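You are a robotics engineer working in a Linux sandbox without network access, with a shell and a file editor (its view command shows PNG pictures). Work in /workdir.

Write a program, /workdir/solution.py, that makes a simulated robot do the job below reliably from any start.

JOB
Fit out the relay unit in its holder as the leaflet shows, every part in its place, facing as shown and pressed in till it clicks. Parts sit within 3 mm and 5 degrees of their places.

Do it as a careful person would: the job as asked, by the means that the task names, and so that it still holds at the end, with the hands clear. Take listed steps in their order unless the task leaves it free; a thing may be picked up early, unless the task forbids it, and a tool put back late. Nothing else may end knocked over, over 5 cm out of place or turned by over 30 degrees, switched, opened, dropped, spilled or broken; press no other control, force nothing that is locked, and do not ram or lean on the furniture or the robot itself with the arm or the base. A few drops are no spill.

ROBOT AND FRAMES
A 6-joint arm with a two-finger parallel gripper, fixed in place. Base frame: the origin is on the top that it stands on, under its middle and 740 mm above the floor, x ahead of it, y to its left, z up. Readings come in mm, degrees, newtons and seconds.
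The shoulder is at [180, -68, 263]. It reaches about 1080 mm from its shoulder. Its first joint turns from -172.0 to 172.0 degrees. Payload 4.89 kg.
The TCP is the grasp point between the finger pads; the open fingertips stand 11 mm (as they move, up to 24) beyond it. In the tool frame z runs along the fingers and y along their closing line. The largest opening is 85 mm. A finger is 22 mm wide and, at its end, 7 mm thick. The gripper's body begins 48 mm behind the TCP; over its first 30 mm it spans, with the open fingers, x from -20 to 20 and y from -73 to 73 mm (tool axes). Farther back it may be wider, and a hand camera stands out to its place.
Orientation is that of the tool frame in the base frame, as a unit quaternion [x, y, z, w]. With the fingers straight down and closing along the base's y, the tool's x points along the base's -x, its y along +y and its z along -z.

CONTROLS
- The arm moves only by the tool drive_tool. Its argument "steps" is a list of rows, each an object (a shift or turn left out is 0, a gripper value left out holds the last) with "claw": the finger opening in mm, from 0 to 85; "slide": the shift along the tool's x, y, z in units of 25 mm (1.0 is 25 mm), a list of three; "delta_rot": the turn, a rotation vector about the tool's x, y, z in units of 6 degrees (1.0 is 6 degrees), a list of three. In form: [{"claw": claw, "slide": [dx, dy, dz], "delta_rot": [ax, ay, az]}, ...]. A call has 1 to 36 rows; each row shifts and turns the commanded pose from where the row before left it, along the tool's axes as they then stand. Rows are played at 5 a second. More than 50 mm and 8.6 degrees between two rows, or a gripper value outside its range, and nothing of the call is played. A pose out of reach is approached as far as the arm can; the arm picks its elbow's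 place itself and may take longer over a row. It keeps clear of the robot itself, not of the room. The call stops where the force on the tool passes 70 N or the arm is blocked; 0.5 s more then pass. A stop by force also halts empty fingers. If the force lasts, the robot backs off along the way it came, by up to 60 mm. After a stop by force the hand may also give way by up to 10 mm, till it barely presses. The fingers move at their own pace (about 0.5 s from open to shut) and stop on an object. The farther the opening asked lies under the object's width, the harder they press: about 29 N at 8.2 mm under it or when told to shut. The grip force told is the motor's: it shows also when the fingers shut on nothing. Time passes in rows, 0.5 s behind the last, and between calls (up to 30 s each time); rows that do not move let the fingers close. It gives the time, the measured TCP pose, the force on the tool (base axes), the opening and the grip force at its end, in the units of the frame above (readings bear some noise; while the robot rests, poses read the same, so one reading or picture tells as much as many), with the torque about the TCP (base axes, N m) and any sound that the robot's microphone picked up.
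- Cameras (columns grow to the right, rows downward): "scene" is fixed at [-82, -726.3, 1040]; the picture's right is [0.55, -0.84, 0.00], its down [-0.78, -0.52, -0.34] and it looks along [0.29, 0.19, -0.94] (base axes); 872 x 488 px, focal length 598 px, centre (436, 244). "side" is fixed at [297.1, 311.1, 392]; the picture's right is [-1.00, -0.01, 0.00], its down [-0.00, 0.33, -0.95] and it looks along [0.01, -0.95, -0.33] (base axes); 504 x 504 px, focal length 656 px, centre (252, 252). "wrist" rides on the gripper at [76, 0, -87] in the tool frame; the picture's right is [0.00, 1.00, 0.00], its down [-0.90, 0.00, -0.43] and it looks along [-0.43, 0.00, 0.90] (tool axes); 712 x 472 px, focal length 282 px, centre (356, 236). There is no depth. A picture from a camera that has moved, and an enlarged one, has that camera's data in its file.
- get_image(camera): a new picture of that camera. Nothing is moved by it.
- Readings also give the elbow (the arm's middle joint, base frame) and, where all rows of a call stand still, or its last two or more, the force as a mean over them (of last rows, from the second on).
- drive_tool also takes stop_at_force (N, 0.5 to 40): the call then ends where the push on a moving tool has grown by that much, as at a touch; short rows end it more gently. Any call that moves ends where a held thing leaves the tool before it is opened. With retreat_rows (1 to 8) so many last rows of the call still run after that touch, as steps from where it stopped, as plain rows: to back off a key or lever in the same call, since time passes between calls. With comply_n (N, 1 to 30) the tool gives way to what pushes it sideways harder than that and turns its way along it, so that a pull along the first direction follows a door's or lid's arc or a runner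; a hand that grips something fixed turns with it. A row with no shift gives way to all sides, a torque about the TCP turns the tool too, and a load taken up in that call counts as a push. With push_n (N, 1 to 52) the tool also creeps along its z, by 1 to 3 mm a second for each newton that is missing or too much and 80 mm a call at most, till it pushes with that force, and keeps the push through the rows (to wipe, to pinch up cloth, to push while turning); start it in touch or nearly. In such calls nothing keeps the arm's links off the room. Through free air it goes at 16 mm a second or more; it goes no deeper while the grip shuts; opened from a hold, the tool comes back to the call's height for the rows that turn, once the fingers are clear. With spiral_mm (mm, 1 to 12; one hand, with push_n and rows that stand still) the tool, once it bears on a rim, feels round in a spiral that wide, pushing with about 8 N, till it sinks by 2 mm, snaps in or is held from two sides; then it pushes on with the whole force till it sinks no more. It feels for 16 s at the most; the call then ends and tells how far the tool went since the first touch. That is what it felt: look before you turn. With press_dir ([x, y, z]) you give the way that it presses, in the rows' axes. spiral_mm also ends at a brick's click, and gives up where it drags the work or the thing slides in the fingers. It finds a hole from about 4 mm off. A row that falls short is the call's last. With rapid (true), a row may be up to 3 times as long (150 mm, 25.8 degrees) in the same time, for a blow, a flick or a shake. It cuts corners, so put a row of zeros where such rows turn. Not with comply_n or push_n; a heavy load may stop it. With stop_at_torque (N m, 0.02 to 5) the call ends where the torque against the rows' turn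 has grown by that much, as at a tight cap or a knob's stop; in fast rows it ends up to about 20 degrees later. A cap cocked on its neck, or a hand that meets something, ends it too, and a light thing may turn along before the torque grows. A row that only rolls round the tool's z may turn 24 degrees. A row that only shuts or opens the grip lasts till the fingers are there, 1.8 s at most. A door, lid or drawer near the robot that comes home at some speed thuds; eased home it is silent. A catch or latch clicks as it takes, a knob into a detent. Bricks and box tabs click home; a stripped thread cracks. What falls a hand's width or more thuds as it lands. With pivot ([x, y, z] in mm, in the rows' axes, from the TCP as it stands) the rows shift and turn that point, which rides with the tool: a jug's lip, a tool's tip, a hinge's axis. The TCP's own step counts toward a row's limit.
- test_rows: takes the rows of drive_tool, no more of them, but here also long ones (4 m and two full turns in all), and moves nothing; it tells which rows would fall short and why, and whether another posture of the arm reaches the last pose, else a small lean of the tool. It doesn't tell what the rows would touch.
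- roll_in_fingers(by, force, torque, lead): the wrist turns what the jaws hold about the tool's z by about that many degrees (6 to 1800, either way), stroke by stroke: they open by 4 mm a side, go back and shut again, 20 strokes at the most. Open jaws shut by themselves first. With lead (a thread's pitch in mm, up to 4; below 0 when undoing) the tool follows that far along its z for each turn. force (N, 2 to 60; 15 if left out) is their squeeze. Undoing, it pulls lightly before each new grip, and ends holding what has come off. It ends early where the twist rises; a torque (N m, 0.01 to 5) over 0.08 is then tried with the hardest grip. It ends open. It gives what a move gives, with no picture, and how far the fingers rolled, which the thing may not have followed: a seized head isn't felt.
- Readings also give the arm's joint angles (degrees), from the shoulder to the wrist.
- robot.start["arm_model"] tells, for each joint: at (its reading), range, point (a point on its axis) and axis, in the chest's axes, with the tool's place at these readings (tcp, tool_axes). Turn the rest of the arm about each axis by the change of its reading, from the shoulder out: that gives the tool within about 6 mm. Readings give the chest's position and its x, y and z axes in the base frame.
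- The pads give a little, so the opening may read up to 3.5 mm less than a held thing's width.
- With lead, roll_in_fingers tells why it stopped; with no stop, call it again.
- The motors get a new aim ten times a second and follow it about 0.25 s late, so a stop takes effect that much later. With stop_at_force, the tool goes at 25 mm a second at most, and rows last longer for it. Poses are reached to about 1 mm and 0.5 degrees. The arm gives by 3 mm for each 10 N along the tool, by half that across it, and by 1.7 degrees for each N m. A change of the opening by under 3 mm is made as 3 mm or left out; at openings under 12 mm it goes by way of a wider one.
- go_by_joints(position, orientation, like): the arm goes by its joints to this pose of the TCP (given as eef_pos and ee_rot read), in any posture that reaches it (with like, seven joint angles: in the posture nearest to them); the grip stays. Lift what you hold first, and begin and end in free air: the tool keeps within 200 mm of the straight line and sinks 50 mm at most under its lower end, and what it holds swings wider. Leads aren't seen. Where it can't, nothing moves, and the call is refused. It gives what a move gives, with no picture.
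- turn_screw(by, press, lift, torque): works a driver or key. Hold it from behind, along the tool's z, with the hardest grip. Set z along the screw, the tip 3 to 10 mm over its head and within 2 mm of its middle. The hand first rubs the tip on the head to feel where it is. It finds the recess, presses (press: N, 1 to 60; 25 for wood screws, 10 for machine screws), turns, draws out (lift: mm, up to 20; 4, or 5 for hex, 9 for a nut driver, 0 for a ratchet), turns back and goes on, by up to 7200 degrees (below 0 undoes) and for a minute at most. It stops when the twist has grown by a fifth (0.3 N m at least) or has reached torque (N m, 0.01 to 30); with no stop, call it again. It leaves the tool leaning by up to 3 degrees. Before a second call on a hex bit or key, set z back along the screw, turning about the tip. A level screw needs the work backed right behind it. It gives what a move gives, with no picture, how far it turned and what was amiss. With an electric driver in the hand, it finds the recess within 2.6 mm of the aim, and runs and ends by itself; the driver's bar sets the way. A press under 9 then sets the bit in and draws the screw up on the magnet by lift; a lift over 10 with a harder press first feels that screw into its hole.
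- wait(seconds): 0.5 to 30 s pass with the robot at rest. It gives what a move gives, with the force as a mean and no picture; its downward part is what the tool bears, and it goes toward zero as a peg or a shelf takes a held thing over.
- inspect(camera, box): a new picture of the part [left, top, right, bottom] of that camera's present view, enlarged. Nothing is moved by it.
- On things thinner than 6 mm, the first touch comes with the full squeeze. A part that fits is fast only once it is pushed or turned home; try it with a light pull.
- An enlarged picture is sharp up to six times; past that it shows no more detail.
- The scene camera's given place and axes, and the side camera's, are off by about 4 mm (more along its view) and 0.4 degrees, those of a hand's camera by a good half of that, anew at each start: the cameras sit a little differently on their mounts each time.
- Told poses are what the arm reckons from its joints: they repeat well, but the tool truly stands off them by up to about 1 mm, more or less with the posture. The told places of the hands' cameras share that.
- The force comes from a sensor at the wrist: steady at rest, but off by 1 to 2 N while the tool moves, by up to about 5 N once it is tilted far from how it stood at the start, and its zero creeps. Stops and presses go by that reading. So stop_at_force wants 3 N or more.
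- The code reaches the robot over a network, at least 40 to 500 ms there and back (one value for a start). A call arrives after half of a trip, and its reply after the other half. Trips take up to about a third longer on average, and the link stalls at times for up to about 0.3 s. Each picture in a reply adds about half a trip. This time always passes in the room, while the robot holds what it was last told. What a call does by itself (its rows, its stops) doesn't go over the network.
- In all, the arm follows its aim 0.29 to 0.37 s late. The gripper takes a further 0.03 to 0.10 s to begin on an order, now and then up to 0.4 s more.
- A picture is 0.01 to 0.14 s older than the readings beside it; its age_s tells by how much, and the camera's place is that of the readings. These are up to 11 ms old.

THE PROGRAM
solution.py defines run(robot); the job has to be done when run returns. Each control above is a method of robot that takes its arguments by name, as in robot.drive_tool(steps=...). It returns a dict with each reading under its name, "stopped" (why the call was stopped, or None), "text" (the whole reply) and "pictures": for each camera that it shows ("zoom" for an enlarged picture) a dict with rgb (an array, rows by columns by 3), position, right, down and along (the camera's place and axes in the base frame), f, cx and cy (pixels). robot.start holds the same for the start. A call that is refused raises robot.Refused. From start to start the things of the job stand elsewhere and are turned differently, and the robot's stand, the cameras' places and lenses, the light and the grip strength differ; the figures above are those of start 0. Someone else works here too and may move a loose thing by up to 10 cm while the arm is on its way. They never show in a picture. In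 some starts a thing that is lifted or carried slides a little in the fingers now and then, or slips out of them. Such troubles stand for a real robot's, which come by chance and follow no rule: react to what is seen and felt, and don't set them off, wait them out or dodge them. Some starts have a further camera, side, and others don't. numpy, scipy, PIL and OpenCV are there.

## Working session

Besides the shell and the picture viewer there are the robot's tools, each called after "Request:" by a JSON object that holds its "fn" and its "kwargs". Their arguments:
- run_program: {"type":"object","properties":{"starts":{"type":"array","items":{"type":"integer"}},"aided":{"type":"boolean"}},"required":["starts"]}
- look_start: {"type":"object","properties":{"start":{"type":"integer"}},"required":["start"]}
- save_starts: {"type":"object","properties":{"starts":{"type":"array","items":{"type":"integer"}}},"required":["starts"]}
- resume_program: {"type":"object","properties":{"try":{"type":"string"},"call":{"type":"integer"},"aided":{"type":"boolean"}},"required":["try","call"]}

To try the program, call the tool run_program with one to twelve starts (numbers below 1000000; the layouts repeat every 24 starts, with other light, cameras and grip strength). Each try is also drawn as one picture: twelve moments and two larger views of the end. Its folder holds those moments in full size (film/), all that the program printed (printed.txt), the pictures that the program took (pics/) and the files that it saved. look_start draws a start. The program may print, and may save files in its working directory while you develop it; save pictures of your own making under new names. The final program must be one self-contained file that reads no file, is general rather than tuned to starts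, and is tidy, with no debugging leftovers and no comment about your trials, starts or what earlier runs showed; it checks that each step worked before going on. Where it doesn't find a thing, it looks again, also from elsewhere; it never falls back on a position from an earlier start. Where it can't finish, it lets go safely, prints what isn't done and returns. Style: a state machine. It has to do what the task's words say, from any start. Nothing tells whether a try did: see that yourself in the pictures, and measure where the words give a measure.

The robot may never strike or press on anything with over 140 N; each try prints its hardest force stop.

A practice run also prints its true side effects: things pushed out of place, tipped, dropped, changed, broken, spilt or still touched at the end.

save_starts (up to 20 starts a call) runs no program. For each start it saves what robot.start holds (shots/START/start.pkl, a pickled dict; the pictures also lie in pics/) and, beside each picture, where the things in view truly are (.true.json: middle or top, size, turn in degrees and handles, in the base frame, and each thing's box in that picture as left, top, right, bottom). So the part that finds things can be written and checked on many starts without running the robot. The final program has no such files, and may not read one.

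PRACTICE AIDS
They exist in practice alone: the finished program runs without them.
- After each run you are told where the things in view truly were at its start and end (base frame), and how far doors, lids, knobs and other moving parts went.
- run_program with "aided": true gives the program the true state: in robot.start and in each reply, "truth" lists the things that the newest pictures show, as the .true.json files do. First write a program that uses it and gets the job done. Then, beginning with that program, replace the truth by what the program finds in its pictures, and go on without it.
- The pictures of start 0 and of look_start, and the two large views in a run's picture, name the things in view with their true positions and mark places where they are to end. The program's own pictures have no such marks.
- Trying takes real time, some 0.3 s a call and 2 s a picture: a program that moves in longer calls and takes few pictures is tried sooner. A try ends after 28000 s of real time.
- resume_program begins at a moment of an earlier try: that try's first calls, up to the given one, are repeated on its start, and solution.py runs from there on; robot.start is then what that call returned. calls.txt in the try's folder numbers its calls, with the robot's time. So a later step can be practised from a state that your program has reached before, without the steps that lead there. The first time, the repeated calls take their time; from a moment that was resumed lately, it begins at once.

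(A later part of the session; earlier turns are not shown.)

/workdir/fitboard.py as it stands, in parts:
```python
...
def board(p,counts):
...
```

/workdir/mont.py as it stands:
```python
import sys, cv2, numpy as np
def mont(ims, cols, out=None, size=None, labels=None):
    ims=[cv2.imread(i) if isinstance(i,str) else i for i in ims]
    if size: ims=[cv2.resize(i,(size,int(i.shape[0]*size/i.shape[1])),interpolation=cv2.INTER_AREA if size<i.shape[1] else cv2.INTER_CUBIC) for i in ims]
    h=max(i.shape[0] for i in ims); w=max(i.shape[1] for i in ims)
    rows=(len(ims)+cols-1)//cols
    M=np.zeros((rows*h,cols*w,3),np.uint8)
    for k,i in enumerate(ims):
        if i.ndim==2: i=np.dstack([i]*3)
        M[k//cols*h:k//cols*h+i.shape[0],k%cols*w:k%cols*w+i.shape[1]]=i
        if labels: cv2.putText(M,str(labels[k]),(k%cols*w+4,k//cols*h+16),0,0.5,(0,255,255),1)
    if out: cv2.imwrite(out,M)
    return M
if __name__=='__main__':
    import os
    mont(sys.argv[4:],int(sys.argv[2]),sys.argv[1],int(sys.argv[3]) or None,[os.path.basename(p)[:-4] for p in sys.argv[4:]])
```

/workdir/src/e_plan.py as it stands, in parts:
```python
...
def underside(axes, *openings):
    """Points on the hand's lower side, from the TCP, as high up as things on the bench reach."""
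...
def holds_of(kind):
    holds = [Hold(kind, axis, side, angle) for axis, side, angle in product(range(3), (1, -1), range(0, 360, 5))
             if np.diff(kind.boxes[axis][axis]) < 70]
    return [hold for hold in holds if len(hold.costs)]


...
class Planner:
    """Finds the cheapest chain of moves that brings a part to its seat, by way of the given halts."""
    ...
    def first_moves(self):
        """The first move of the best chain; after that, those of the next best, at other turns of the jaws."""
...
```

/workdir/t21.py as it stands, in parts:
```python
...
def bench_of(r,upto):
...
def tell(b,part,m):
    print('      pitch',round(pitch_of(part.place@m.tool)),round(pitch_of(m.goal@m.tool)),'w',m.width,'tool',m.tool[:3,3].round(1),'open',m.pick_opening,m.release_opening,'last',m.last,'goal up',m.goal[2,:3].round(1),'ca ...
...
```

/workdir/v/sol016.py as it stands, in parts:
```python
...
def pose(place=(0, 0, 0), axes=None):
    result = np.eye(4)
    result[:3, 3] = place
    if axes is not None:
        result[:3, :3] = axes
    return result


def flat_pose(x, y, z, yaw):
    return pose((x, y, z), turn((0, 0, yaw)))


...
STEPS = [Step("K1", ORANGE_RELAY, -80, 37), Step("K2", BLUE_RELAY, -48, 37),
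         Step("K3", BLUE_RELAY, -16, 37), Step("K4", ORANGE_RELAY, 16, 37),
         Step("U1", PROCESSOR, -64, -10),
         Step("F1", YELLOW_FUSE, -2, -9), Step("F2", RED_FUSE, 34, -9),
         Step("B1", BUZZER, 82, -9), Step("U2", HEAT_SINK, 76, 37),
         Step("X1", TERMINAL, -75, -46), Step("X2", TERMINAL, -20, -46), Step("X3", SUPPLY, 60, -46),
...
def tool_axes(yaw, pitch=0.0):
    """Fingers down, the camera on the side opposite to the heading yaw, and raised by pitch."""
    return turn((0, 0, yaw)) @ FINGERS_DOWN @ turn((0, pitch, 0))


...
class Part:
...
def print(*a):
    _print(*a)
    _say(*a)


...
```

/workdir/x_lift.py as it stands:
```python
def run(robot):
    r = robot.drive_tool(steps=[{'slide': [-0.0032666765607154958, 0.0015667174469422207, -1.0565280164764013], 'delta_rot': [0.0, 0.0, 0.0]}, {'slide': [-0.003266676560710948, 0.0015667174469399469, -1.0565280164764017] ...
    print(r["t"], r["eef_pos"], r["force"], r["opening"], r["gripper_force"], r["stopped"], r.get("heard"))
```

```bash
cd /workdir && cat src/d_arm.py src/e_plan.py
```

```text
# --------------------------------------------------------------------------------------
# The arm
# --------------------------------------------------------------------------------------

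ROW_SHIFT, ROW_TURN, ROWS_A_CALL = 25.0, 6.0, 36
STILL = {"slide": [0.0, 0.0, 0.0]}
FINGERS_DOWN = np.diag([-1.0, 1.0, -1.0])


class Trouble(Exception):
    """Something went otherwise than meant; the state machine decides what follows."""


def tool_axes(yaw, pitch=0.0):
    """Fingers down, the camera on the side opposite to the heading yaw, and raised by pitch."""
    return turn((0, 0, yaw)) @ FINGERS_DOWN @ turn((0, pitch, 0))


def viewpoint(target, yaw, pitch, distance):
    """The tool pose from which the hand camera sees the target, clear of the fingers."""
    axes = tool_axes(yaw, pitch) @ CAMERA_ON_TOOL[:3, :3]
    sight = axes @ turn((14, 0, 0))[:, 2]
    return pose(np.asarray(target) - distance * sight, axes) @ inverse(CAMERA_ON_TOOL)


def row_between(start, end):
    step = inverse(start) @ end
    return {"slide": (step[:3, 3] / ROW_SHIFT).tolist(), "delta_rot": (turn_of(step) / ROW_TURN).tolist()}


def rows_along(poses):
    return [row_between(a, b) for a, b in zip(poses, poses[1:])]


class Links:
    """The arm's measures, from its model: enough to tell its posture for a pose of the tool."""

    def __init__(self, start):
        model = start["arm_model"]
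        points, axes = np.array(model["point"]), unit(model["axis"])
        across = axes[1]
        flat = points - np.outer(points @ across, across)
        self.shoulder = carry(pose(start["chest position"], np.array(start["chest axes"]).T), points[0])
        self.upper, self.lower = np.linalg.norm(flat[3] - flat[1]), np.linalg.norm(flat[4] - flat[3])
        self.aside = (np.array(model["tcp"]) - points[0]) @ across
        self.wrist = abs((points[6] - points[4]) @ axes[5])
        self.hand = (np.array(model["tcp"]) - points[5]) @ axes[6]

    def centre(self, place):
        return place[:3, 3] - self.hand * place[:3, 2]

    def swung(self, place, angle):
        return pose(self.shoulder) @ flat_pose(0, 0, 0, angle) @ pose(-self.shoulder) @ place

    def swing(self, point):
        """The first joint's angle that brings the arm's plane to the point."""
        offset = point - self.shoulder
        return heading(offset) - np.degrees(np.arcsin(min(1.0, self.aside / np.hypot(*offset[:2]))))

    def posture(self, place):
        """The elbow's bend and the last joint's angle, and the middles of the two wrist joints."""
        centre = self.centre(place)
        across = turn((0, 0, self.swing(centre) + 90))[:, 0]
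        inward = unit(np.cross(across, place[:3, 2]))
        joint = centre + self.wrist * inward
        span = np.linalg.norm(joint - self.aside * across - self.shoulder)
        bend = (span ** 2 - self.upper ** 2 - self.lower ** 2) / (2 * self.upper * self.lower)
        twist = heading((inward @ place[:3, 0], -inward @ place[:3, 1]))
        return np.degrees(np.arccos(np.clip(bend, -1, 1))), twist, centre, joint

    def strain(self, place):
        """Zero for an easy pose, more towards the arm's limits, and infinite beyond them."""
        bend, twist, centre, joint = self.posture(place)
        if not 12 < bend < 158 or abs(twist) > 168 or min(centre[2], joint[2]) < 105:
            return np.inf
        return max(0.0, 28 - bend) / 8 + max(0.0, bend - 148) / 5

    def path(self, start, end, step=45.0, turn_step=8.0):
        """Poses from start to end that swing round the shoulder and never wind up the wrist."""
        def split(place):
            centre = self.centre(place)
            offset, swing = centre - self.shoulder, self.swing(centre)
            yaw = swing - wrapped(swing - heading(place[:3, 1]) + 90)
            tilt = turn_of(tool_axes(yaw).T @ place[:3, :3])
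            return np.r_[heading(offset), np.hypot(*offset[:2]), place[2, 3], yaw, tilt]

        def join(values):
            bearing, radius, height, yaw, *tilt = values
            axes = tool_axes(yaw) @ turn(tilt)
            x, y, _ = self.shoulder + turn((0, 0, bearing)) @ (radius, 0, 0) + self.hand * axes[:, 2]
            return pose((x, y, height), axes)

        ends = split(start), split(end)
        fine = [join(values) for values in np.linspace(*ends, 9)]
        length, angle = 8 * np.max([apart(a, b) for a, b in zip(fine, fine[1:])], axis=0)
        return [join(values) for values in np.linspace(*ends, 2 + int(max(length / step, angle / turn_step)))]


class Arm:
    """The robot, with poses in the frame in which the hand camera's places are told."""

    def __init__(self, robot):
        self.robot, self.links = robot, Links(robot.start)
        picture = robot.start["pictures"]["wrist"]
        self.lens = picture["f"], np.array([picture["cx"], picture["cy"]]), np.array(picture["rgb"].shape[1::-1])
        self.mount, self.cast, self.clicks = np.eye(4), np.zeros(2), 0
        self.offsets = [self.tool_of(picture)[:3, 3] - robot.start["eef_pos"]]
        self.note(robot.start)

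    @staticmethod
    def tool_of(picture):
        return camera_pose(picture) @ inverse(CAMERA_ON_TOOL)

    def note(self, reply):
        self.reply, self.opening = reply, reply["opening"]
        self.clicks += any(sound in str(reply.get("heard")) for sound in ("snap", "click"))
        self.place = pose(reply["eef_pos"] + np.mean(self.offsets, axis=0),
                          Rotation.from_quat(reply["ee_rot"]).as_matrix())
        return reply

    def drive(self, rows, **options):
        """Plays the rows; tells whether all of them were played."""
        for first in range(0, len(rows), ROWS_A_CALL):
            reply = self.note(self.robot.drive_tool(steps=rows[first:first + ROWS_A_CALL], **options))
            if reply["stopped"] or "out of reach" in reply["text"]:
                return False
        return True

    def move(self, *stations, opening=None, step=45.0, **options):
        """Goes by way of the stations; tells whether the last one was reached."""
        rows = []
        for start, end in zip((self.place, *stations), stations):
            if max(apart(start, end)) > 0.01:
                rows += rows_along(self.links.path(start, end, step)) + [STILL]
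        if opening is not None:
            rows[:1] = [dict(*rows[:1], claw=float(opening))]
        played = self.drive(rows, **options)
        if played and not self.is_at(stations[-1], 2.5):
            played = self.drive(rows_along(self.links.path(self.place, stations[-1], step)) + [STILL], **options)
        return played and self.is_at(stations[-1], 4.0)

    def is_at(self, target, within):
        distance, angle = apart(self.place, target)
        return distance < within and angle < 0.8 * within

    def way(self, stations):
        """A few poses along the way through the stations."""
        poses = [self.place]
        for station in stations:
            poses += self.links.path(poses[-1], station, 90.0, 30.0)[1:]
        return poses

    def can_go(self, poses):
        """Asks whether the arm can pass these poses without meeting itself."""
        try:
            return not self.robot.test_rows(steps=rows_along(poses)).get("would fall short")
        except self.robot.Refused:
            return False

    def settle(self, target, within=0.5):
        """Takes out what is left between the tool and the target."""
        for _ in range(2):
            if self.is_at(target, within) or not self.move(target):
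                break

    def grip(self, opening):
        self.drive([{"claw": float(opening)}, STILL, STILL])

    def look(self, points=None, blockers=()):
        """A picture from the hand camera, enlarged so that it just holds the points."""
        focal, centre, size = self.lens
        if points is None:
            reply = self.robot.get_image(camera="wrist")
        else:
            local = carry(inverse(self.place @ CAMERA_ON_TOOL @ self.mount), points)
            pixels = np.clip(local[:, :2] / np.maximum(local[:, 2:], 1.0) * focal + centre, 0, size)
            low, high = pixels.min(axis=0), pixels.max(axis=0)
            half = size / 2 * np.clip(np.max((high - low) / size), 1 / 6, 1.0)
            middle = np.clip((low + high) / 2, half, size - half)
            box = [int(round(side)) for side in np.r_[middle - half, middle + half]]
            reply = self.robot.inspect(camera="wrist", box=box)
        picture = reply["pictures"]["wrist" if points is None else "zoom"]
        self.place = self.tool_of(picture)
        self.offsets.append(self.place[:3, 3] - self.reply["eef_pos"])
        hand = self.place, hand_shape(round(self.opening))
        return View(picture, self.mount, self.cast, [hand, *blockers])


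# --------------------------------------------------------------------------------------
# What is known of the bench, and choosing grasps and views on it
# --------------------------------------------------------------------------------------

CLEAR_HEIGHT = 60.0
LEAST_PITCH, MOST_PITCH = -33, 67

# Room for the hand, ample or tight: the jaws' play round a part, the margins to the side and
# below, and the cost of making do with it.
ROOMS = (9.0, 2, 2.0, 0.0), (5.0, 1, 0.9, 4.0)


class Part:
    def __init__(self, kind, place):
        self.kind, self.place = kind, place

    @property
    def body(self):
        return self.place, self.kind.shape

    @property
    def middle(self):
        return carry(self.place, self.kind.shape.middle)


def pitch_of(axes):
    return np.degrees(np.arctan2(axes[2, 0], -axes[2, 2]))


def opened(width, play):
    return round(max(width + play, 13.0))


def underside(axes, *openings):
    """Points on the hand's lower side, from the TCP, as high up as things on the bench reach."""
    found = []
    for opening in openings:
        shape = hand_shape(round(opening))
        found += [shape.points[np.minimum(shape.left @ axes[2], shape.right @ axes[2]) < -0.2],
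                  shape.spots[shape.facing @ axes[2] < -0.2]]
    points = np.concatenate(found) @ axes.T
    return points[points[:, 2] < points[:, 2].min() + CLEAR_HEIGHT].astype(np.float32)


class Hold:
    """The jaws at one turn round a part: the tool's axes and the places that it may have, in the
    part's frame, so that the pads lie on the part's body and on nothing else of it."""

    def __init__(self, kind, axis, side, angle):
        shape, box, closing = kind.shape, kind.boxes[axis], side * np.eye(3)[axis]
        middle, half = box.mean(axis=1), np.diff(box, axis=1)[:, 0] / 2
        pointing = turn(closing * angle) @ np.eye(3)[axis - 1]
        self.axes, self.width = np.c_[np.cross(closing, pointing), closing, pointing], 2 * half[axis]
        face = np.insert(np.mgrid[-7:8, -7:8].reshape(2, -1).T / 7.5, axis, 0, axis=1) * half @ self.axes
        points = (shape.points - middle) @ self.axes
        proud = points[np.abs(points[:, 1]) > half[axis] + 0.7]
        places, costs = [], []
        for offset in range(-12, 13, 3):
            stop = proud[np.abs(proud[:, 0] - offset) < 12, 2].min(initial=np.inf) - 1.8
            depths = np.arange(min(face[:, 2].max() + 1, points[:, 2].min() + 18.5, stop), face[:, 2].min(), -0.75)
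            covered = (np.abs(face[:, 0] - offset) < 10.5) & (face[:, 2] < depths[:, None] - 0.5)
            for depth, area in zip(depths, covered.mean(axis=1) * 4 * np.prod(half) / half[axis]):
                if area > 8:
                    places.append(middle + self.axes @ (offset, 0, depth - fingertip(self.width)))
                    costs.append(self.width / 10 + 100 / area + abs(offset) / 15)
        self.places, self.costs = np.reshape(places, (-1, 3)), np.array(costs)


@lru_cache(maxsize=None)
def holds_of(kind):
    holds = [Hold(kind, axis, side, angle) for axis, side, angle in product(range(3), (1, -1), range(0, 360, 5))
             if np.diff(kind.boxes[axis][axis]) < 70]
    return [hold for hold in holds if len(hold.costs)]


class Move:
    """Taking a part with the tool at 'tool' in its frame, and putting it at the goal."""

    def __init__(self, tool, width, goal, openings, last):
        self.tool, self.width, self.goal, self.last = tool, width, goal, last
        self.pick_opening, self.release_opening = openings


class Bench:
    """The places of the board, the trays, the leaflet, the fuse stand and the loose parts."""

    def __init__(self, links, board, trays, leaflet, fitted):
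        self.links, self.board, self.trays, self.leaflet = links, board, trays, leaflet
        self.fitted, self.parts, self.stands, self.bare_spot = fitted, [], [], None

    def loose(self, kind):
        return [part for part in self.parts if part.kind is kind]

    def missing(self, kind):
        return sum(step.kind is kind for step in STEPS if step not in self.fitted) - len(self.loose(kind))

    def bodies(self, but=None):
        seated = [(self.board @ step.seat, step.kind.shape) for step in self.fitted]
        return seated + [part.body for part in self.parts if part is not but]

    def relief(self, but=None):
        fixed = [(self.board, BOARD_BODY)] + [(tray, TRAY) for tray in self.trays]
        return Relief(self.board[:3, 3], fixed + [(stand, FUSE_STAND) for stand in self.stands] + self.bodies(but))

    def spares_leaflet(self, tool):
        back, (stand,) = inverse(self.leaflet), LEAFLET.solids
        hand, wrist = carry(back @ tool, hand_shape(WIDEST // 2).points[::4]), carry(back, self.links.posture(tool)[2:])
        return stand.depth(hand).max() < 0 and stand.depth(wrist).max() < -60

    def strain(self, tool):
        """What it costs to have the tool there; infinite if the arm can't, or would meet the leaflet."""
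        return self.links.strain(tool) if self.spares_leaflet(tool) else np.inf

    def effort(self, tool):
        """What it costs to work with the tool there, and to come down to there from above."""
        if not LEAST_PITCH < pitch_of(tool) < MOST_PITCH or abs(tool[2, 1]) > 0.55:
            return np.inf
        lean = abs(pitch_of(tool)) / 20 + 5 * abs(tool[2, 1]) + max(0.0, tool[:3, 0] @ self.board[:3, 1])
        return lean + max(self.strain(tool), self.strain(shifted(tool, CLEAR_HEIGHT * UP)))

    def vantages(self, target, distance, pitch=25, side=0, unlike=()):
        """Tool poses from which the camera sees the target, the best first. side turns the camera's
        place round the target, from the board's front; unlike are views to differ from."""
        ways = []
        for swerve, lean in product(range(-150, 181, 30), range(-25, 46, 10)):
            tool = viewpoint(target, heading(self.board[:3, 1]) + side + swerve, lean, distance)
            sight = unit((tool @ CAMERA_ON_TOOL)[:3, 3] - target)
            if all(sight @ unit(view.eye - target) < 0.9 for view in unlike):
                ways.append((abs(swerve) / 25 + abs(pitch - lean) / 20 + self.strain(tool), tool))
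        return [tool for cost, tool in sorted(ways, key=lambda way: way[0]) if np.isfinite(cost)]

    def drags(self, part):
        """Tool poses from which to which the shut fingers, pressing on the part, can draw it
        away from what hems it in; the best first."""
        relief, top = self.relief(part), carry(part.place, part.kind.shape.corners)[:, 2].max()
        floor, wide = lowest(*part.body), relief.widened(1)
        around = np.concatenate([circle(2 * share * (part.kind.shape.radius + 14)) for share in (0.3, 0.5, 0.7, 0.85, 1)])
        way = min((np.outer(np.arange(6, 31, 3), turn((0, 0, yaw))[:, 0]) for yaw in range(0, 360, 15)),
                  key=lambda way: np.clip(relief.at(part.middle[:2] + way[:, None, :2] + around) - floor, 0, 10).sum())
        ways = []
        for yaw, pitch, aside in product(range(0, 360, 15), range(-30, 31, 10), (0, 0.5, 1)):
            points = underside(tool_axes(yaw, pitch), 0)
            tip = points[points[:, 2] < points[:, 2].min() + 0.3].mean(axis=0)
            tool = pose(part.middle * (1, 1, 0) + top * UP + aside * way[0] - tip, tool_axes(yaw, pitch))
            swept = tool[:3, 3] + points + np.r_[np.zeros((1, 3)), way][:, None]
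            if (swept[..., 2] - wide.at(swept)).min() > 0.5:
                ways.append((2 * aside + self.effort(tool) + self.effort(shifted(tool, way[-1])), tool))
        return [(tool, shifted(tool, way[-1])) for cost, tool in sorted(ways, key=lambda way: way[0]) if np.isfinite(cost)]


class Planner:
    """Finds the cheapest chain of moves that brings a part to its seat, by way of the given halts."""

    A_MOVE = 6.0

    def __init__(self, bench, part, seat, halts=()):
        self.bench, self.places, self.holds = bench, [part.place, seat, *halts], holds_of(part.kind)
        relief = bench.relief(part)
        self.reliefs = [relief.widened(side) for _, side, _, _ in ROOMS]
        self.owners = np.concatenate([np.full(len(hold.costs), k) for k, hold in enumerate(self.holds)])
        self.spots = np.concatenate([hold.places for hold in self.holds])
        self.own_costs = self.A_MOVE + np.concatenate([hold.costs for hold in self.holds])
        table = [np.concatenate([self.rate(place, hold, place is seat) for hold in self.holds], axis=1) for place in self.places]
        self.costs, self.plays = np.moveaxis(table, 1, 0)

    def rate(self, place, hold, seated):
        """The cost of each of the hold's grasps on the part at this place, and the jaws' play there."""
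        costs, plays = result = np.full((2, len(hold.costs)), np.inf, np.float32)
        axes, spots = place[:3, :3] @ hold.axes, carry(place, hold.places).astype(np.float32)
        effort = self.bench.effort(pose(spots[hold.costs.argmin()], axes))
        if seated:
            effort += max(0.0, abs(pitch_of(axes)) - 30) / 4 + (0 if abs(axes[2, 1]) < 0.1 else np.inf)
        for relief, (play, _, below, cost) in zip(self.reliefs, ROOMS) if np.isfinite(effort) else ():
            play, undecided = min(play, 6.0) if seated else play, np.flatnonzero(np.isinf(costs))
            points = spots[undecided, None] + underside(axes, hold.width, opened(hold.width, play))
            fitting = undecided[(points[..., 2] - relief.at(points)).min(axis=1) > below]
            costs[fitting], plays[fitting] = effort + cost, play
        return result

    def first_moves(self):
        """The first move of the best chain; after that, those of the next best, at other turns of the jaws."""
        while True:
            left = np.full(len(self.places), np.inf)
            for _ in range(5):
                left[:2] = np.inf, 0
                onward = self.costs + left[:, None]
                totals = self.costs + self.own_costs + onward.min(axis=0)
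                left = totals.min(axis=1)
            if np.isinf(left[0]):
                return
            grasp = totals[0].argmin()
            hold, goal = self.holds[self.owners[grasp]], onward[:, grasp].argmin()
            openings = [opened(hold.width, play) for play in self.plays[[0, goal], grasp]]
            _say('plan', round(left[0], 1), len(self.places))  # dev
            yield Move(pose(self.spots[grasp], hold.axes), hold.width, self.places[goal], openings, goal == 1)
            self.costs[0, self.owners == self.owners[grasp]] = np.inf
```

```bash
cd /workdir && cat main.py && cat dev_hooks.py
```

```text
# --------------------------------------------------------------------------------------
# The job
# --------------------------------------------------------------------------------------

SEEN = 0.55
PUSHES = (15, 25, 35, 45)
TRIES_A_STEP = 6
KINDS = sorted(dict.fromkeys(step.kind for step in STEPS), key=lambda kind: -kind.shape.radius)


class State(Enum):
    FIND_UNIT = auto()
    MEASURE = auto()
    SURVEY = auto()
    CHOOSE = auto()
    SEARCH = auto()
    APPROACH = auto()
    GRASP = auto()
    CARRY = auto()
    ALIGN = auto()
    PRESS = auto()
    RELEASE = auto()
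    TAMP = auto()
    RECOVER = auto()
    LEAVE = auto()
    END = auto()


def surround(place, shape, margin):
    """Points round the shape, for framing a picture."""
    corners = carry(place, shape.corners)
    return np.concatenate([corners + margin * np.array([x, y, 0]) for x, y in rectangle(2, 2)])


class Job:
    """The state machine. Each state is the method of that name, and returns the next state."""

    def __init__(self, robot):
        self.robot, self.arm = robot, Arm(robot)
        self.bench, self.steps, self.tries = None, list(STEPS), 0
        self.part = self.hold = self.in_hand = self.gripped = None
        self.last_seen, self.ruled_out, self.clicks = None, [], 0

    def run(self):
        state = State.FIND_UNIT
        while state is not State.END:
            _say('>>', state.name, self.steps[0].name if self.steps else '')  # dev
            try:
                state = getattr(self, state.name.lower())()
            except (Trouble, self.robot.Refused) as trouble:
                print(f"{self.step.name}, {state.name.lower()}: {trouble}")
                self.tries += 1
                state = State.RECOVER if self.tries < TRIES_A_STEP else State.LEAVE

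    @property
    def step(self):
        return self.steps[0]

    @property
    def seat(self):
        return self.bench.board @ self.step.seat

    # ---- Moving and looking ----

    def raised(self, tool, level=CLEAR_HEIGHT):
        """The tool pose, lifted till the hand and its load are above the level."""
        bottom = lowest(tool, hand_shape(round(self.arm.opening)))
        if self.in_hand is not None:
            bottom = min(bottom, lowest(tool @ self.in_hand, self.part.kind.shape))
        return shifted(tool, UP * max(0.0, level - bottom))

    def route(self, target):
        return self.raised(self.arm.place), self.raised(target), target

    def passable(self, *stations):
        poses = self.arm.way(stations)
        return all(map(self.bench.spares_leaflet, poses[1:])) and self.arm.can_go(poses)

    def go(self, *stations, **options):
        if not self.arm.move(*stations, **options):
            raise Trouble(self.arm.reply["stopped"] or "the arm fell short")

    def look(self, points=None):
        view = self.arm.look(points, self.bench.bodies(but=self.part))
        _tag(step=self.step.name, opening=self.arm.opening, mount=self.arm.mount, cast=self.arm.cast, in_hand=self.in_hand, board=self.bench.board, place=self.part and self.part.place)  # dev
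        return view

    def go_to_see(self, target, distance, side=0):
        for tool in self.bench.vantages(target, distance, side)[:8]:
            if self.passable(*self.route(tool)):
                return self.go(*self.route(tool))
        raise Trouble("no way to a viewpoint")

    # ---- Finding things ----

    def find_unit(self):
        """Finds the board from afar, then the trays and the leaflet from above it."""
        arm = self.arm
        table = pose(arm.links.shoulder * (1, 1, 0))
        views = View(self.robot.get_image(camera="scene")["pictures"]["scene"]), arm.look()
        guesses = [guess for view in views for guess in Sweep([view], table, (950, 950), 6, 140).best(BOARD_AFAR, np.eye(4), 6)
                   if all(apart(guess[1], wrong)[0] > 60 for wrong in self.ruled_out)]
        _, board = max(guesses, key=lambda guess: guess[0])
        above = viewpoint(carry(board, (0, 50, 0)), heading(board[:3, 1]), 15 - 10 * (self.tries % 3), 450)
        swing = arm.links.swing(above[:3, 3]) - arm.links.swing(arm.place[:3, 3])
        high = shifted(arm.place, UP * max(0.0, 320 - arm.place[2, 3]))
        for share in (0, 0.2, 0.35, 0.5, 0.75):
            if arm.can_go(arm.way((arm.links.swung(high, share * swing), above))):
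                self.go(arm.links.swung(high, share * swing), above, opening=12)
                break
        view = arm.look()
        _tag(tag='over')  # dev
        score, nearer = Sweep([view], board, (80, 80), 3, 140).best(BOARD_AFAR, np.eye(4), 1)[0]
        if score < 0.5:
            self.ruled_out.append(board)
            raise Trouble("the relay unit isn't there")
        board = nearer
        trays = Sweep([view], board, (450, 250), 6, 170).best(TRAY_AFAR, np.eye(4), 2, (-90, 90))
        if trays[1][0] < 0.5:
            raise Trouble("a tray doesn't show")
        _say('board', score, 'trays', trays[0][0], trays[1][0])  # dev
        trays = [tray for _, tray in trays]
        arm.cast = colour_cast(view, trays)
        view.cast = arm.cast
        view.blockers += [(board, BOARD_BODY)] + [(tray, TRAY_AFAR) for tray in trays]
        behind = Sweep([view], board @ pose((0, 190, 0)), (200, 90), 4, 220)
        _say('leaflet', [(round(m, 2), _short(inverse(board) @ p)) for m, p in behind.best(LEAFLET_FOOT, np.eye(4), 2, (-30, 30))])  # dev
        self.bench = Bench(arm.links, board, trays, behind.best(LEAFLET_FOOT, np.eye(4), 1, (-30, 30))[0][1])
        self.ruled_out = []
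        return State.MEASURE

    def measure(self):
        """Looks at the board from several sides, for its exact place and the camera's."""
        bench, views = self.bench, []
        for along, side, pitch, distance in ((0, 0, 25, 260), (-50, 0, -5, 160), (50, -90, -12, 170),
                                             (-40, -90, 20, 170), (0, -140, 15, 200)):
            tool = viewpoint(carry(bench.board, (along, 0, 25)), heading(bench.board[:3, 1]) + side, pitch, distance)
            if self.passable(*self.route(tool)):
                self.go(*self.route(tool))
                views.append(self.look(surround(bench.board, BOARD, 6)))
        if len(views) < 3:
            raise Trouble("too few views of the board")
        board, mount = calibrate(views, bench.board)
        _say('board', _short(board), 'mount', _short(mount), 'cast', self.arm.cast, len(views), support(views, BOARD, board))  # dev
        if support(views, BOARD, board) < 0.5:
            raise Trouble("the sockets don't show clearly")
        bench.board, self.arm.mount = board, mount
        return State.SURVEY

    def survey(self):
        """Notes the parts that stand in the trays, the farther tray first."""
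        bench = self.bench
        for tray in sorted(bench.trays, key=lambda tray: -np.linalg.norm(tray[:2, 3])):
            self.go_to_see(tray[:3, 3] + 25 * bench.board[:3, 1], 290)
            view = self.look(carry(tray, TRAY.corners * (1, 1, 3)))
            sweep = Sweep([view], tray, (105, 130), 2, 75)
            for kind in KINDS:
                for score, place in self.sightings(sweep, kind, [kind.upright], SEEN + 0.05):
                    if bench.missing(kind) and self.is_free(kind, place):
                        bench.parts.append(Part(kind, place))
                        bench.racks += [place] if kind.rack else []
                        _say('found', kind.name, round(score, 2), _short(place))  # dev
        self.tries = 0
        return State.CHOOSE

    def is_free(self, kind, place):
        return all(gap((place, kind.shape), body) > -2.5 for body in self.bench.bodies(but=self.part))

    def sightings(self, sweep, kind, rests, least):
        """The (merit, place) at which the sweep's pictures show a part of this kind, the best first."""
        found = []
        for rest in rests:
            for score, rough in sweep.best(kind.shape, shifted(rest, TRAY_FLOOR * UP), 3):
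                floor = self.bench.floor(carry(rough, kind.shape.middle))
                rough = shifted(rough, (floor[2, 3] - TRAY_FLOOR) * UP)
                if score > 0.4 and self.is_free(kind, rough):
                    score, place = pinpoint(sweep.views, kind.shape, rough, 9, spins=(0, 180))
                    found.append((score, kind.turned_like(place, floor)))
        return sorted((option for option in found if option[0] > least), key=lambda option: -option[0])

    def search(self):
        """Looks for a part of the kind that is due: where it was last, then farther off."""
        bench, kind = self.bench, self.step.kind
        self.part = None
        spots = [tray[:3, 3] for tray in bench.trays] + [bench.board[:3, 3]]
        if self.last_seen is not None:
            spots = [self.last_seen * (1, 1, 0)] + sorted(spots, key=lambda spot: np.linalg.norm(spot - self.last_seen))
        for spot in spots:
            self.go_to_see(spot, 290, (0, -70, 70)[self.tries % 3])
            area = pose(spot, bench.board[:3, :3])
            view = self.look(carry(area, np.c_[rectangle(260, 260), np.zeros(4)]))
            _tag(tag='search')  # dev
            sweep = Sweep([view], area, (150, 150), 2, 80)
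            found = self.sightings(sweep, kind, [np.eye(4)] + kind.fallen + [kind.upright] * bool(kind.rack), 0.4)
            _say('search', [(round(m, 2), _short(p)) for m, p in found[:4]])  # dev
            for _, place in found[:2]:
                self.go_to_see(carry(place, kind.shape.middle), 150 + kind.shape.radius, -45)
                close = self.look(surround(place, kind.shape, 15))
                _tag(tag='close')  # dev
                score, place = pinpoint([close], kind.shape, place, 10, spins=(0, 180))
                _say('close', round(score, 2), _short(place))  # dev
                if score > SEEN:
                    bench.parts.append(Part(kind, kind.turned_like(place, bench.floor(place[:3, 3]))))
                    return State.CHOOSE
        self.tries += 3
        raise Trouble(f"no {kind.name} is to be seen")

    def lose_part(self, near, why):
        self.bench.parts.remove(self.part)
        self.part, self.in_hand, self.last_seen = None, None, near
        raise Trouble(why)

    # ---- Fitting a part ----

    def choose(self):
        """Picks the part for the step that is due, and a grasp for it."""
        bench, kind = self.bench, self.step.kind
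        if not bench.loose(kind):
            return State.SEARCH
        for self.part in sorted(bench.loose(kind), key=lambda part: apart(part.place, bench.board)[0]):
            for self.hold in islice(bench.grasps(self.part, self.seat), 10):
                start, end = self.part.place @ self.hold.tool, self.seat @ self.hold.tool
                if self.passable(*self.route(start), self.raised(start, 90), self.raised(end, 90), end):
                    _say('grasp', kind.name, _short(self.part.place), 'pitch', round(pitch_of(start)), round(pitch_of(end)), 'yaw', round(heading(start[:3, 1]) - 90), 'w', self.hold.width, 'z', _short(self.hold.tool)[:3])  # dev
                    return State.APPROACH
        self.tries += 6
        raise Trouble(f"no way to grasp the {kind.name}")

    def approach(self):
        """Hovers over the part and makes sure of its place."""
        part, kind = self.part, self.part.kind
        hover = self.raised(part.place @ self.hold.tool)
        self.go(*self.route(hover), opening=self.hold.opening(PICK_PLAY))
        view = self.look(surround(*part.body, 16))
        score, place = pinpoint([view], kind.shape, part.place, 10, spins=(0, 180))
        place = kind.turned_like(place, part.place)
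        _say('hover', round(score, 2), _short(inverse(part.place) @ place))  # dev
        if score < SEEN:
            self.lose_part(part.middle, f"the {kind.name} isn't where it was")
        distance, angle = apart(part.place, place)
        part.place = place
        return State.GRASP if distance < 4 and angle < 6 else State.CHOOSE

    def grasp(self):
        """Lowers the fingers round the part, checks that it is between them, and shuts them."""
        arm, part, shape = self.arm, self.part, self.part.kind.shape
        tool = part.place @ self.hold.tool
        self.go(self.raised(tool), shifted(tool, 25 * UP))
        self.go(tool, step=8, stop_at_force=8)
        view = self.look(surround(*part.body, 6))
        place = fit([view], shape, part.place, (1, 1, 0.2, 0.2, 0.2, 2), (1.0, 0.7, 0.5))
        _say('at', round(merit([view], shape, place), 2), _short(inverse(part.place) @ place), 'tool off', _short(inverse(place @ self.hold.tool) @ arm.place))  # dev
        if merit([view], shape, place) < 0.4:
            raise Trouble(f"the {part.kind.name} isn't between the fingers")
        part.place = place
        in_hand = inverse(arm.place) @ place
        arm.grip(0)
        if not -3.6 < arm.opening - self.hold.width < 1.5:
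            arm.grip(self.hold.opening(PICK_PLAY))
            raise Trouble(f"the grip on the {part.kind.name} is amiss")
        self.in_hand, self.gripped, self.clicks = in_hand, in_hand, arm.clicks
        return State.CARRY

    def check_grip(self):
        if self.arm.opening < self.hold.width - 3.6:
            _say('LOST', self.arm.reply['text'])  # dev
            self.lose_part(self.arm.place[:3, 3], f"the {self.part.kind.name} slipped from the fingers")

    def carry(self):
        self.go(*self.route(self.raised(self.seat @ inverse(self.in_hand))), step=30)
        self.check_grip()
        return State.ALIGN

    def sight_part_and_socket(self):
        """Measures the part in the fingers and the board under it, in one picture."""
        arm, bench, shape = self.arm, self.bench, self.part.kind.shape
        socket = carry(self.seat, np.c_[rectangle(80, 70), np.full(4, 5)])
        view = self.look(np.r_[surround(arm.place @ self.in_hand, shape, 8), socket])
        share, place = find_in_hand(view, shape, arm.place, self.gripped)
        _say('held', round(share, 2), (carry(inverse(arm.place) @ place, shape.middle) - carry(self.gripped, shape.middle)).round(1), turn_of(inverse(arm.place) @ place @ inverse(self.gripped)).round(1))  # dev
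        if share < 0.5:  # dev
            print(self.step.name, 'poorly seen in hand')  # dev
        self.in_hand = inverse(arm.place) @ place
        view.blockers.append((place, shape))
        board = fit([view], BOARD, bench.board, (0.7, 0.7, 0.3, 0.05, 0.05, 0.2), (1.2, 0.8, 0.5), self.seat)
        _say('board', round(support([view], BOARD, board), 2), _short(inverse(self.seat) @ board @ self.step.seat))  # dev
        bench.board = board

    def align(self):
        """Brings the part's foot just over its socket."""
        self.sight_part_and_socket()
        tool = self.seat @ inverse(self.in_hand)
        self.go(self.raised(tool), self.raised(tool, self.step.mouth + 8), step=15)
        self.check_grip()
        self.sight_part_and_socket()
        self.arm.settle(self.raised(self.seat @ inverse(self.in_hand), self.step.mouth + 4))
        return State.PRESS

    def push(self, force, **options):
        self.arm.drive([STILL] * 5, push_n=force, press_dir=(-self.arm.place[2, :3]).tolist(), **options)

    def press(self):
        """Feels for the socket, then pushes harder by stages till the part clicks."""
        arm = self.arm
        tool = self.seat @ inverse(self.in_hand)
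        arm.move(shifted(tool, -UP), step=1.2, stop_at_force=4)
        _say('touch', _short(inverse(self.seat) @ arm.place @ self.in_hand))  # dev
        for force in PUSHES:
            if arm.clicks > self.clicks:
                break
            self.check_grip()
            self.push(force)
            _say('push', force, _short(inverse(self.seat) @ arm.place @ self.in_hand))  # dev
            if force > 20 and arm.place[2, 3] - tool[2, 3] > 4.5 and arm.clicks == self.clicks:
                self.push(force, spiral_mm=4)
                print(self.step.name, 'spiral', _short(inverse(self.seat) @ arm.place @ self.in_hand))  # dev
                if arm.place[2, 3] - tool[2, 3] > 4.5 and arm.clicks == self.clicks:
                    raise Trouble(f"the {self.part.kind.name} didn't enter its socket")
        return State.RELEASE

    def release(self):
        """Lets go, rises, and looks at how the part sits."""
        arm, part = self.arm, self.part
        self.push(2)
        arm.grip(self.hold.opening(RELEASE_PLAY))
        part.place, self.in_hand = self.seat, None
        arm.move(self.raised(arm.place, CLEAR_HEIGHT + 5))
        view = self.look(surround(*part.body, 10))
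        place = fit([view], part.kind.shape, self.seat, (0.4, 0.4, 3, 1, 1, 1), (2, 1.5, 1.0, 0.7, 0.5))
        _say('seated', round(support([view], part.kind.shape, place), 2), _short(inverse(self.seat) @ place))  # dev
        return self.step_done() if arm.clicks > self.clicks else State.TAMP

    def tamp(self):
        """Presses on the part's top with the shut fingers."""
        arm, kind = self.arm, self.part.kind
        top = carry(self.seat, np.r_[kind.body[:2].mean(axis=1), kind.body[2, 1]])
        tool = pose(top + fingertip(0) * UP, tool_axes(heading(self.seat[:3, 1])))
        self.go(*self.route(self.raised(tool, CLEAR_HEIGHT + 5)), opening=0)
        arm.move(tool, step=3, stop_at_force=4)
        for force in PUSHES:
            if arm.clicks == self.clicks:
                self.push(force)
                _say('tamp', force, arm.place[2, 3] - tool[2, 3])  # dev
        arm.move(self.raised(arm.place, CLEAR_HEIGHT + 5))
        if arm.clicks == self.clicks:
            print(self.step.name, 'NO CLICK')  # dev
        return self.step_done()

    def step_done(self):
        self.part.home, self.part = True, None
        self.steps.pop(0)
        self.tries, self.last_seen = 0, None
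        return State.CHOOSE if self.steps else State.LEAVE

    # ---- When something has gone wrong, and the end ----

    def recover(self):
        """Goes on from what the hand now holds."""
        if self.bench is None or not self.bench.parts:
            return State.FIND_UNIT
        if self.in_hand is not None:
            self.arm.drive([STILL] * 3)
            if self.arm.clicks > self.clicks:
                return State.RELEASE
            self.check_grip()
            return State.CARRY
        return State.CHOOSE

    def leave(self):
        self.arm.move(self.raised(self.arm.place, 150))
        if self.steps:
            print("Not done:", ", ".join(f"{step.kind.name} at {step.name}" for step in self.steps))
        return State.END


def run(robot):
    Job(robot).run()


# ---- development hooks ----
import pickle as _pickle, time as _time
np.set_printoptions(precision=2, suppress=True, linewidth=200)
_LOG = []
_TRACE = open('trace.txt', 'w')
_print = print


def _say(*a):
    _print(*a, file=_TRACE, flush=True)


def print(*a):
    _print(*a)
    _say(*a)


def _short(place):
    return np.r_[place[:3, 3], turn_of(place)].round(2)


class _Spy:
    def __init__(self, robot):
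        self._robot, self.start, self.Refused, self.n = robot, robot.start, robot.Refused, 0

    def __getattr__(self, name):
        def call(**kw):
            t = _time.time()
            self.n += 1
            reply = getattr(self._robot, name)(**kw)
            rest = {k: (np.round(v, 2).tolist() if k != 'steps' and not isinstance(v, str) else v) for k, v in kw.items() if k != 'steps'}
            extra = [l[:90] for l in reply['text'].split('\n') if l.split(':')[0] not in ('joints allow a turn about the tool\'s z of', 't', 'eef_pos', 'ee_rot', 'force', 'wrist_torque', 'opening', 'gripper_force', 'joint angles', 'elbow', 'chest position', 'chest axes', 'mean force')]
            if name in ('inspect', 'get_image'):
                p = list(reply['pictures'].values())[0]
                _LOG.append({k: v for k, v in p.items() if k != 'rgb'} | {'png': cv2.imencode('.jpg', p['rgb'][:, :, ::-1], [cv2.IMWRITE_JPEG_QUALITY, 97, cv2.IMWRITE_JPEG_SAMPLING_FACTOR, cv2.IMWRITE_JPEG_SAMPLING_FACTOR_444])[1], 'call': self.n, 'camera': kw['camera'], 'truth': reply.get('truth')})
                _say(f'    [{self.n}] pic {len(_LOG) - 1} {kw["camera"]} f{p["f"]:.0f} ({_time.time() - t:.1f}s)')
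            else:
                _say(f'    [{self.n}] {name} {len(kw.get("steps", ()))} {rest or ""} t{reply.get("t")} p{reply.get("eef_pos")} F{reply.get("force")} op{reply.get("opening")}/{reply.get("gripper_force")} {" | ".join(extra)[:300]} ({_time.time() - t:.1f}s)')
            self.truth = reply.get('truth', getattr(self, 'truth', None))
            return reply
        return call


def _tag(**kw):
    _LOG[-1].update(kw)


_run = run


def run(robot):
    try:
        _run(_Spy(robot))
    finally:
        _pickle.dump(_LOG, open('log.pkl', 'wb'))
```

```bash
cd /workdir && cat t21.py && cat lib.py show.py && cat stats.py && ls runs | tail -40 && ls runs/016_start21 && cat x_lift.py | head -60
```

```text
from lib import *
import lib
lib._say=lambda *a: print('   ',*a)
def bench_of(r,upto):
    L=load(r); s=int(r.split('start')[1])%24
    links=Links(pickle.load(open(f'shots/{s}/start.pkl','rb')))
    z=[z for z in L if z.get('tag')=='over'][0]; board=[z for z in L if z.get('step')][-1]['board']; v=hand_view(z)
    trays=[t for _,t in Sweep([v], board, (450, 250), 6, 170).best(TRAY_AFAR, np.eye(4), 2, (-90, 90))]
    leaf=Sweep([v], board @ pose((0, 190, 0)), (200, 90), 4, 220).best(LEAFLET_FOOT, np.eye(4), 1, (-30, 30))[0][1]
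    b=Bench(links,board,trays,leaf,STEPS[:upto])
    places={}
    for z in L:
        if z.get('place') is not None: places.setdefault(z['step'],z['place'])
    b.parts=[Part(s.kind,places[s.name]) for s in STEPS[upto:] if s.name in places]
    if 'F2' in places: b.stands=[pose((places['F1'][:3,3]+places['F2'][:3,3])/2*(1,1,0)+4*UP,places['F1'][:3,:3])]
    return b
def tell(b,part,m):
    print('      pitch',round(pitch_of(part.place@m.tool)),round(pitch_of(m.goal@m.tool)),'w',m.width,'tool',m.tool[:3,3].round(1),'open',m.pick_opening,m.release_opening,'last',m.last,'goal up',m.goal[2,:3].round(1),'cam',(m.goal@m.tool)[:3,0]@b.board[:3,:3])
if __name__=='__main__':
    b=bench_of('016_start14',0); b.fitted=[]
    for st in STEPS:
        part=b.parts[0]; t=time.time(); holds_of(st.kind); t1=time.time(); p=Planner(b,part,b.board@st.seat); m=next(p.first_moves())
        print(st.name,len(p.owners),round(t1-t,1),round(time.time()-t1,1)); tell(b,part,m)
        b.parts.pop(0); b.fitted.append(st)
import glob, pickle, json, time
from mont import mont
for _f in sorted(glob.glob('/workdir/src/[a-e]_*.py')): exec(compile(open(_f).read(),_f,'exec'))
np.set_printoptions(precision=2,suppress=True,linewidth=200)
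def load(r):
    L=pickle.load(open(glob.glob(f'/workdir/runs/{r}*/log.pkl')[0],'rb'))
    for z in L:
        if 'png' in z: z['rgb']=cv2.imdecode(z.pop('png'),1)[:,:,::-1].copy()
    return L
def bgr(z): return np.ascontiguousarray((z['rgb'] if isinstance(z,dict) else z.rgb)[:,:,::-1])
def draw(view,shape,place,im=None,color=(0,0,255)):
    im=bgr(view) if im is None else im
    P,n,w=view.edge_samples(shape,place)
    for (u,v),o in zip(view.project(P),w): cv2.circle(im,(int((u-.5)*16),int((v-.5)*16)),14,color if o==1 else (255,0,255),-1,cv2.LINE_AA,4)
    return im
def short(p): return np.r_[p[:3,3],turn_of(p)].round(2)
def hand_view(z,mount=None,cast=(0,0),opening=12): return View(z,mount,cast,[(Arm.tool_of(z),hand_shape(round(z.get('opening',opening))))])
def view_of(z,blockers=()): return View(z,z.get('mount'),z.get('cast',(0,0)),[(Arm.tool_of(z),hand_shape(round(z.get('opening',12)))),*blockers])
def true_places(z,name): return [t for t in (z.get('truth') or []) if t['name']==name]
# show.py run idx... : pictures with the in-hand / place estimate drawn
import sys
from lib import *
L=load(sys.argv[1]); ims=[]; lab=[]
K={s.name:s.kind for s in STEPS}
sel=sys.argv[2:]
idx=[int(a) for a in sel] if sel[0].isdigit() else [i for i,z in enumerate(L) if z.get('step') in sel]
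for i in idx[:12]:
    z=L[i]; v=view_of(z); im=bgr(v)
    if z.get('step'):
        k=K[z['step']]
        if z.get('in_hand') is not None: draw(v,k.shape,Arm.tool_of(z)@z['in_hand'],im)
        elif z.get('place') is not None: draw(v,k.shape,z['place'],im)
    ims.append(im); lab.append(f"{i} {z.get('step')} {z.get('tag','')}")
mont(ims,3 if len(ims)>4 else 2,'v/a.png',560,lab)
import sys,re,glob,numpy as np
for d in sorted(sum([glob.glob(f'runs/{a}*') for a in sys.argv[1:]],[])):
    step=''; out=[]
    for l in open(d+'/trace.txt'):
        if l.startswith('>>'): step=l.split()[-1]
        nums=lambda: [float(x) for x in re.findall(r'-?\d+\.?\d*',l)]
        if l.startswith('held'):
            n=nums()
            if np.abs(n[1:4]).max()>1.0 or np.abs(n[4:7]).max()>2 or n[0]<0.55: out.append(f'{step} {l.strip()}')
        if l.startswith('hover'):
            n=nums()
            if np.abs(n[1:4]).max()>2.0 or n[0]<0.6: out.append(f'{step} {l.strip()}')
        if l.startswith('at '):
            n=nums()
            if np.abs(n[1:4]).max()>1.0 or n[0]<0.6: out.append(f'{step} {l.strip()}')
        if l.startswith('push 45') or l.startswith('push 35') or l.startswith('tamp') or 'spiral [' in l: out.append(f'{step} {l.strip()}')
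    print(d); [print('   ',re.sub(' +',' ',o)) for o in out]
006_start1
007_start1
008_start0
009_start1
010_start0
010_start12
010_start20
011_start0
011_start12
011_start20
011_start22
011_start7
012_start1
013_start1
013_start2
014_start1
014_start2
015_start12
015_start17
015_start20
015_start3
015_start4
015_start5
015_start6
015_start9
016_start10
016_start11
016_start13
016_start14
016_start15
016_start16
016_start18
016_start19
016_start21
016_start22
016_start7
016_start8
017_start21
018_start21
019_start21
calls.txt
film
film.png
log.pkl
pics
printed.txt
solution.py
trace.txt


def run(robot):
    r = robot.drive_tool(steps=[{'slide': [-0.0032666765607154958, 0.0015667174469422207, -1.0565280164764013], 'delta_rot': [0.0, 0.0, 0.0]}, {'slide': [-0.003266676560710948, 0.0015667174469399469, -1.0565280164764017], 'delta_rot': [0.0, 0.0, 0.0]}, {'slide': [0.0, 0.0, 0.0]}, {'slide': [1.109590394089978, 0.023512232592859162, -0.00340771978786222], 'delta_rot': [-0.003287574831513611, 7.370162888690493e-05, -0.34079856875729314]}, {'slide': [1.1004583780032362, 0.028399833127150487, -0.0034199469527112568], 'delta_rot': [-0.003304399733652851, 0.00015313409690700488, -0.3407983796021971]}, {'slide': [1.091498415474157, 0.03297556673502186, -0.0034301509267288567], 'delta_rot': [-0.0033212245722785503, 0.0002325665299601034, -0.3407981711030407]}, {'slide': [1.0827185225620086, 0.03724699439942015, -0.0034385847304980646], 'delta_rot': [-0.0033380493464357044, 0.00031199892353760817, -0.34079794325983404]}, {'slide': [1.0741265025357234, 0.04122186090500236, -0.0034454947745757637], 'delta_rot': [-0.003354874055169393, 0.0003914312731309385, -0.3407976960725934]}, {'slide': [1.0657299419249011, 0.04490808968863576, -0.0034511205932938084], 'delta_rot': [-0.003371698697524553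, 0.0004708635742315019, -0.34079742954131964]}, {'slide': [1.05753620668645, 0.048313777607859265, -0.0034556945852068565], 'delta_rot': [-0.0033885232725463393, 0.0005502958223307558, -0.34079714366605446]}, {'slide': [1.0495524384877262, 0.05144718963020523, -0.003459441760380173], 'delta_rot': [-0.0034053477792796694, 0.0006297280129200928, -0.3407968384467876]}, {'slide': [1.0417855511081462, 0.054316753445687024, -0.0034625794946498444], 'delta_rot': [-0.0034221722167696155, 0.000709160141490947, -0.3407965138835454]}, {'slide': [1.0342422269609324, 0.05693105400509012, -0.0034653172910464034], 'delta_rot': [-0.003438996584061251, 0.0007885922035347619, -0.3407961699763513]}, {'slide': [1.0269289137360147, 0.05929882798645622, -0.0034678565485313584], 'delta_rot': [-0.0034558208801995956, 0.0008680241945429871, -0.340795806725221]}, {'slide': [0.0, 0.0, 0.0]}])
    print(r["t"], r["eef_pos"], r["force"], r["opening"], r["gripper_force"], r["stopped"], r.get("heard"))
```

View /workdir/start0/pics/000_scene.png

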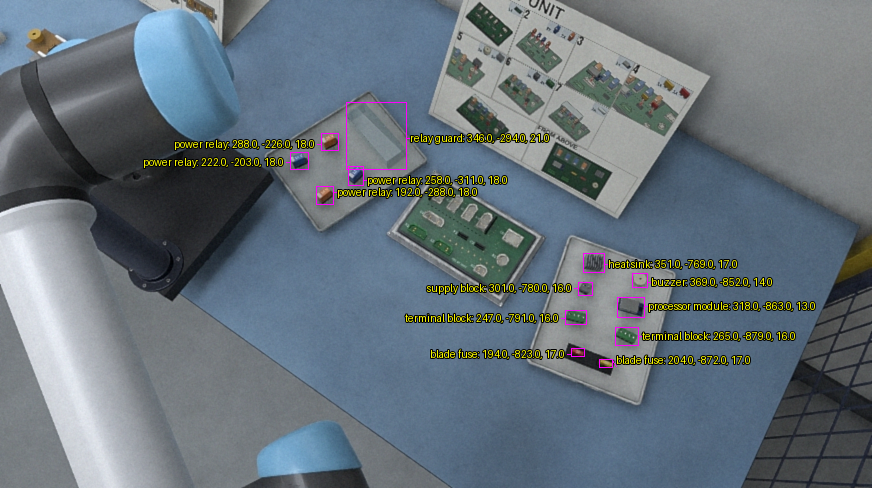

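```bash
cd /workdir && cp v/sol016.py solution.py && cat > t22.py <<'EOF'
from t21 import *
import sys
b=bench_of(sys.argv[1] if len(sys.argv)>1 else '016_start14',0)
allparts=list(b.parts)
spot=b.board@pose((0,-175,0))
for i,st in enumerate(STEPS):
    if st.name in ('K2','K3','K4','F2','X2'): continue
    kind=st.kind
    b.fitted=STEPS[:i]; b.parts=allparts[i+1:]
    print(st.name,[r[2,:3].round(1) for r in kind.rests])
    for rest in kind.rests:
        part=Part(kind,spot@flat_pose(20,0,0,37)@rest); b.parts=allparts[i+1:]+[part]
        stands=[r for r in kind.rests]
        halts=[spot@flat_pose(0,0,0,yaw)@r for r in kind.rests for yaw in range(0,360,45)]
        t=time.time(); n=0
        print('  rest up',rest[2,:3].round(2))
        while n<5:
            p=Planner(b,part,b.board@st.seat,halts); m=next(p.first_moves(),None)
            if m is None: print('      NONE'); break
            tell(b,part,m); n+=1
            if m.last: break
            part.place=m.goal
        print('    time',round((time.time()-t)/max(n,1),1))
EOF
timeout 560 python3 t22.py
```

```text
(no output)
```

```bash
cd /workdir && timeout 120 python3 -u t22.py; echo rc $?
```

```text
K1 [array([1., 0., 0.]), array([0., 1., 0.]), array([-1.,  0.,  0.]), array([0., 0., 1.]), array([ 0., -0., -1.]), array([ 0. , -1. , -0.2])]
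  rest up [1. 0. 0.]
    plan 22.0 50
      pitch -30 60 w 25.0 tool [22.5 -2.  29.3] open 34 34 last False goal up [-0.  0.  1.] cam [-0.5   0.    0.87]
    plan 7.6 50
      pitch 0 0 w 12.6 tool [ 0.  -2.  37.5] open 22 19 last True goal up [-0.  0.  1.] cam [-0. -1. -0.]
    time 39.1
  rest up [0. 1. 0.]
    plan 19.8 50
      pitch -25 65 w 12.6 tool [ 0.  17.6 25.5] open 22 22 last False goal up [-0. -0.  1.] cam [-0.42  0.    0.91]
rc 124
```

```bash
cd /workdir && cat > t23.py <<'EOF'
from t21 import *
import cProfile,pstats
b=bench_of('016_start14',0)
spot=b.board@pose((0,-175,0))
kind=STEPS[0].kind; st=STEPS[0]
b.fitted=[]; part=Part(kind,spot@flat_pose(20,0,0,37)@kind.rests[0]); b.parts=b.parts[1:]+[part]
halts=[spot@flat_pose(0,0,0,yaw)@r for r in kind.rests for yaw in range(0,360,45)]
holds_of(kind)
cProfile.run('p=Planner(b,part,b.board@st.seat,halts); m=next(p.first_moves(),None)','/tmp/prof')
pstats.Stats('/tmp/prof').sort_stats('cumtime').print_stats(14)
print(len(p.owners),len(p.holds), len(underside(tool_axes(0,0),12,22)))
EOF
timeout 200 python3 -u t23.py | tail -30
```

```text
    plan 22.0 50
Fri Dec 25 04:53:52 2026    /tmp/prof

         4015035 function calls in 44.301 seconds

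   Ordered by: cumulative time
   List reduced from 155 to 14 due to restriction <14>

   ncalls  tottime  percall  cumtime  percall filename:lineno(function)
        1    0.000    0.000   44.301   44.301 {built-in method builtins.exec}
        1    0.005    0.005   44.300   44.300 <string>:1(<module>)
        1    0.272    0.272   44.075   44.075 /workdir/src/e_plan.py:158(__init__)
    20500   10.625    0.001   43.682    0.002 /workdir/src/e_plan.py:168(rate)
     6476    5.644    0.001   21.414    0.003 /workdir/src/a_geometry.py:284(at)
     6546   11.246    0.002   15.773    0.002 /workdir/src/a_geometry.py:280(cells)
    20500    0.129    0.000    5.822    0.000 /workdir/src/e_plan.py:116(effort)
     7614    0.029    0.000    5.481    0.001 /workdir/src/e_plan.py:112(strain)
     6476    2.708    0.000    4.292    0.001 /workdir/src/e_plan.py:36(underside)
    15207    0.528    0.000    3.991    0.000 /workdir/src/d_arm.py:62(posture)
     7614    0.167    0.000    3.826    0.001 /workdir/src/e_plan.py:107(spares_leaflet)


58632 410 464
```

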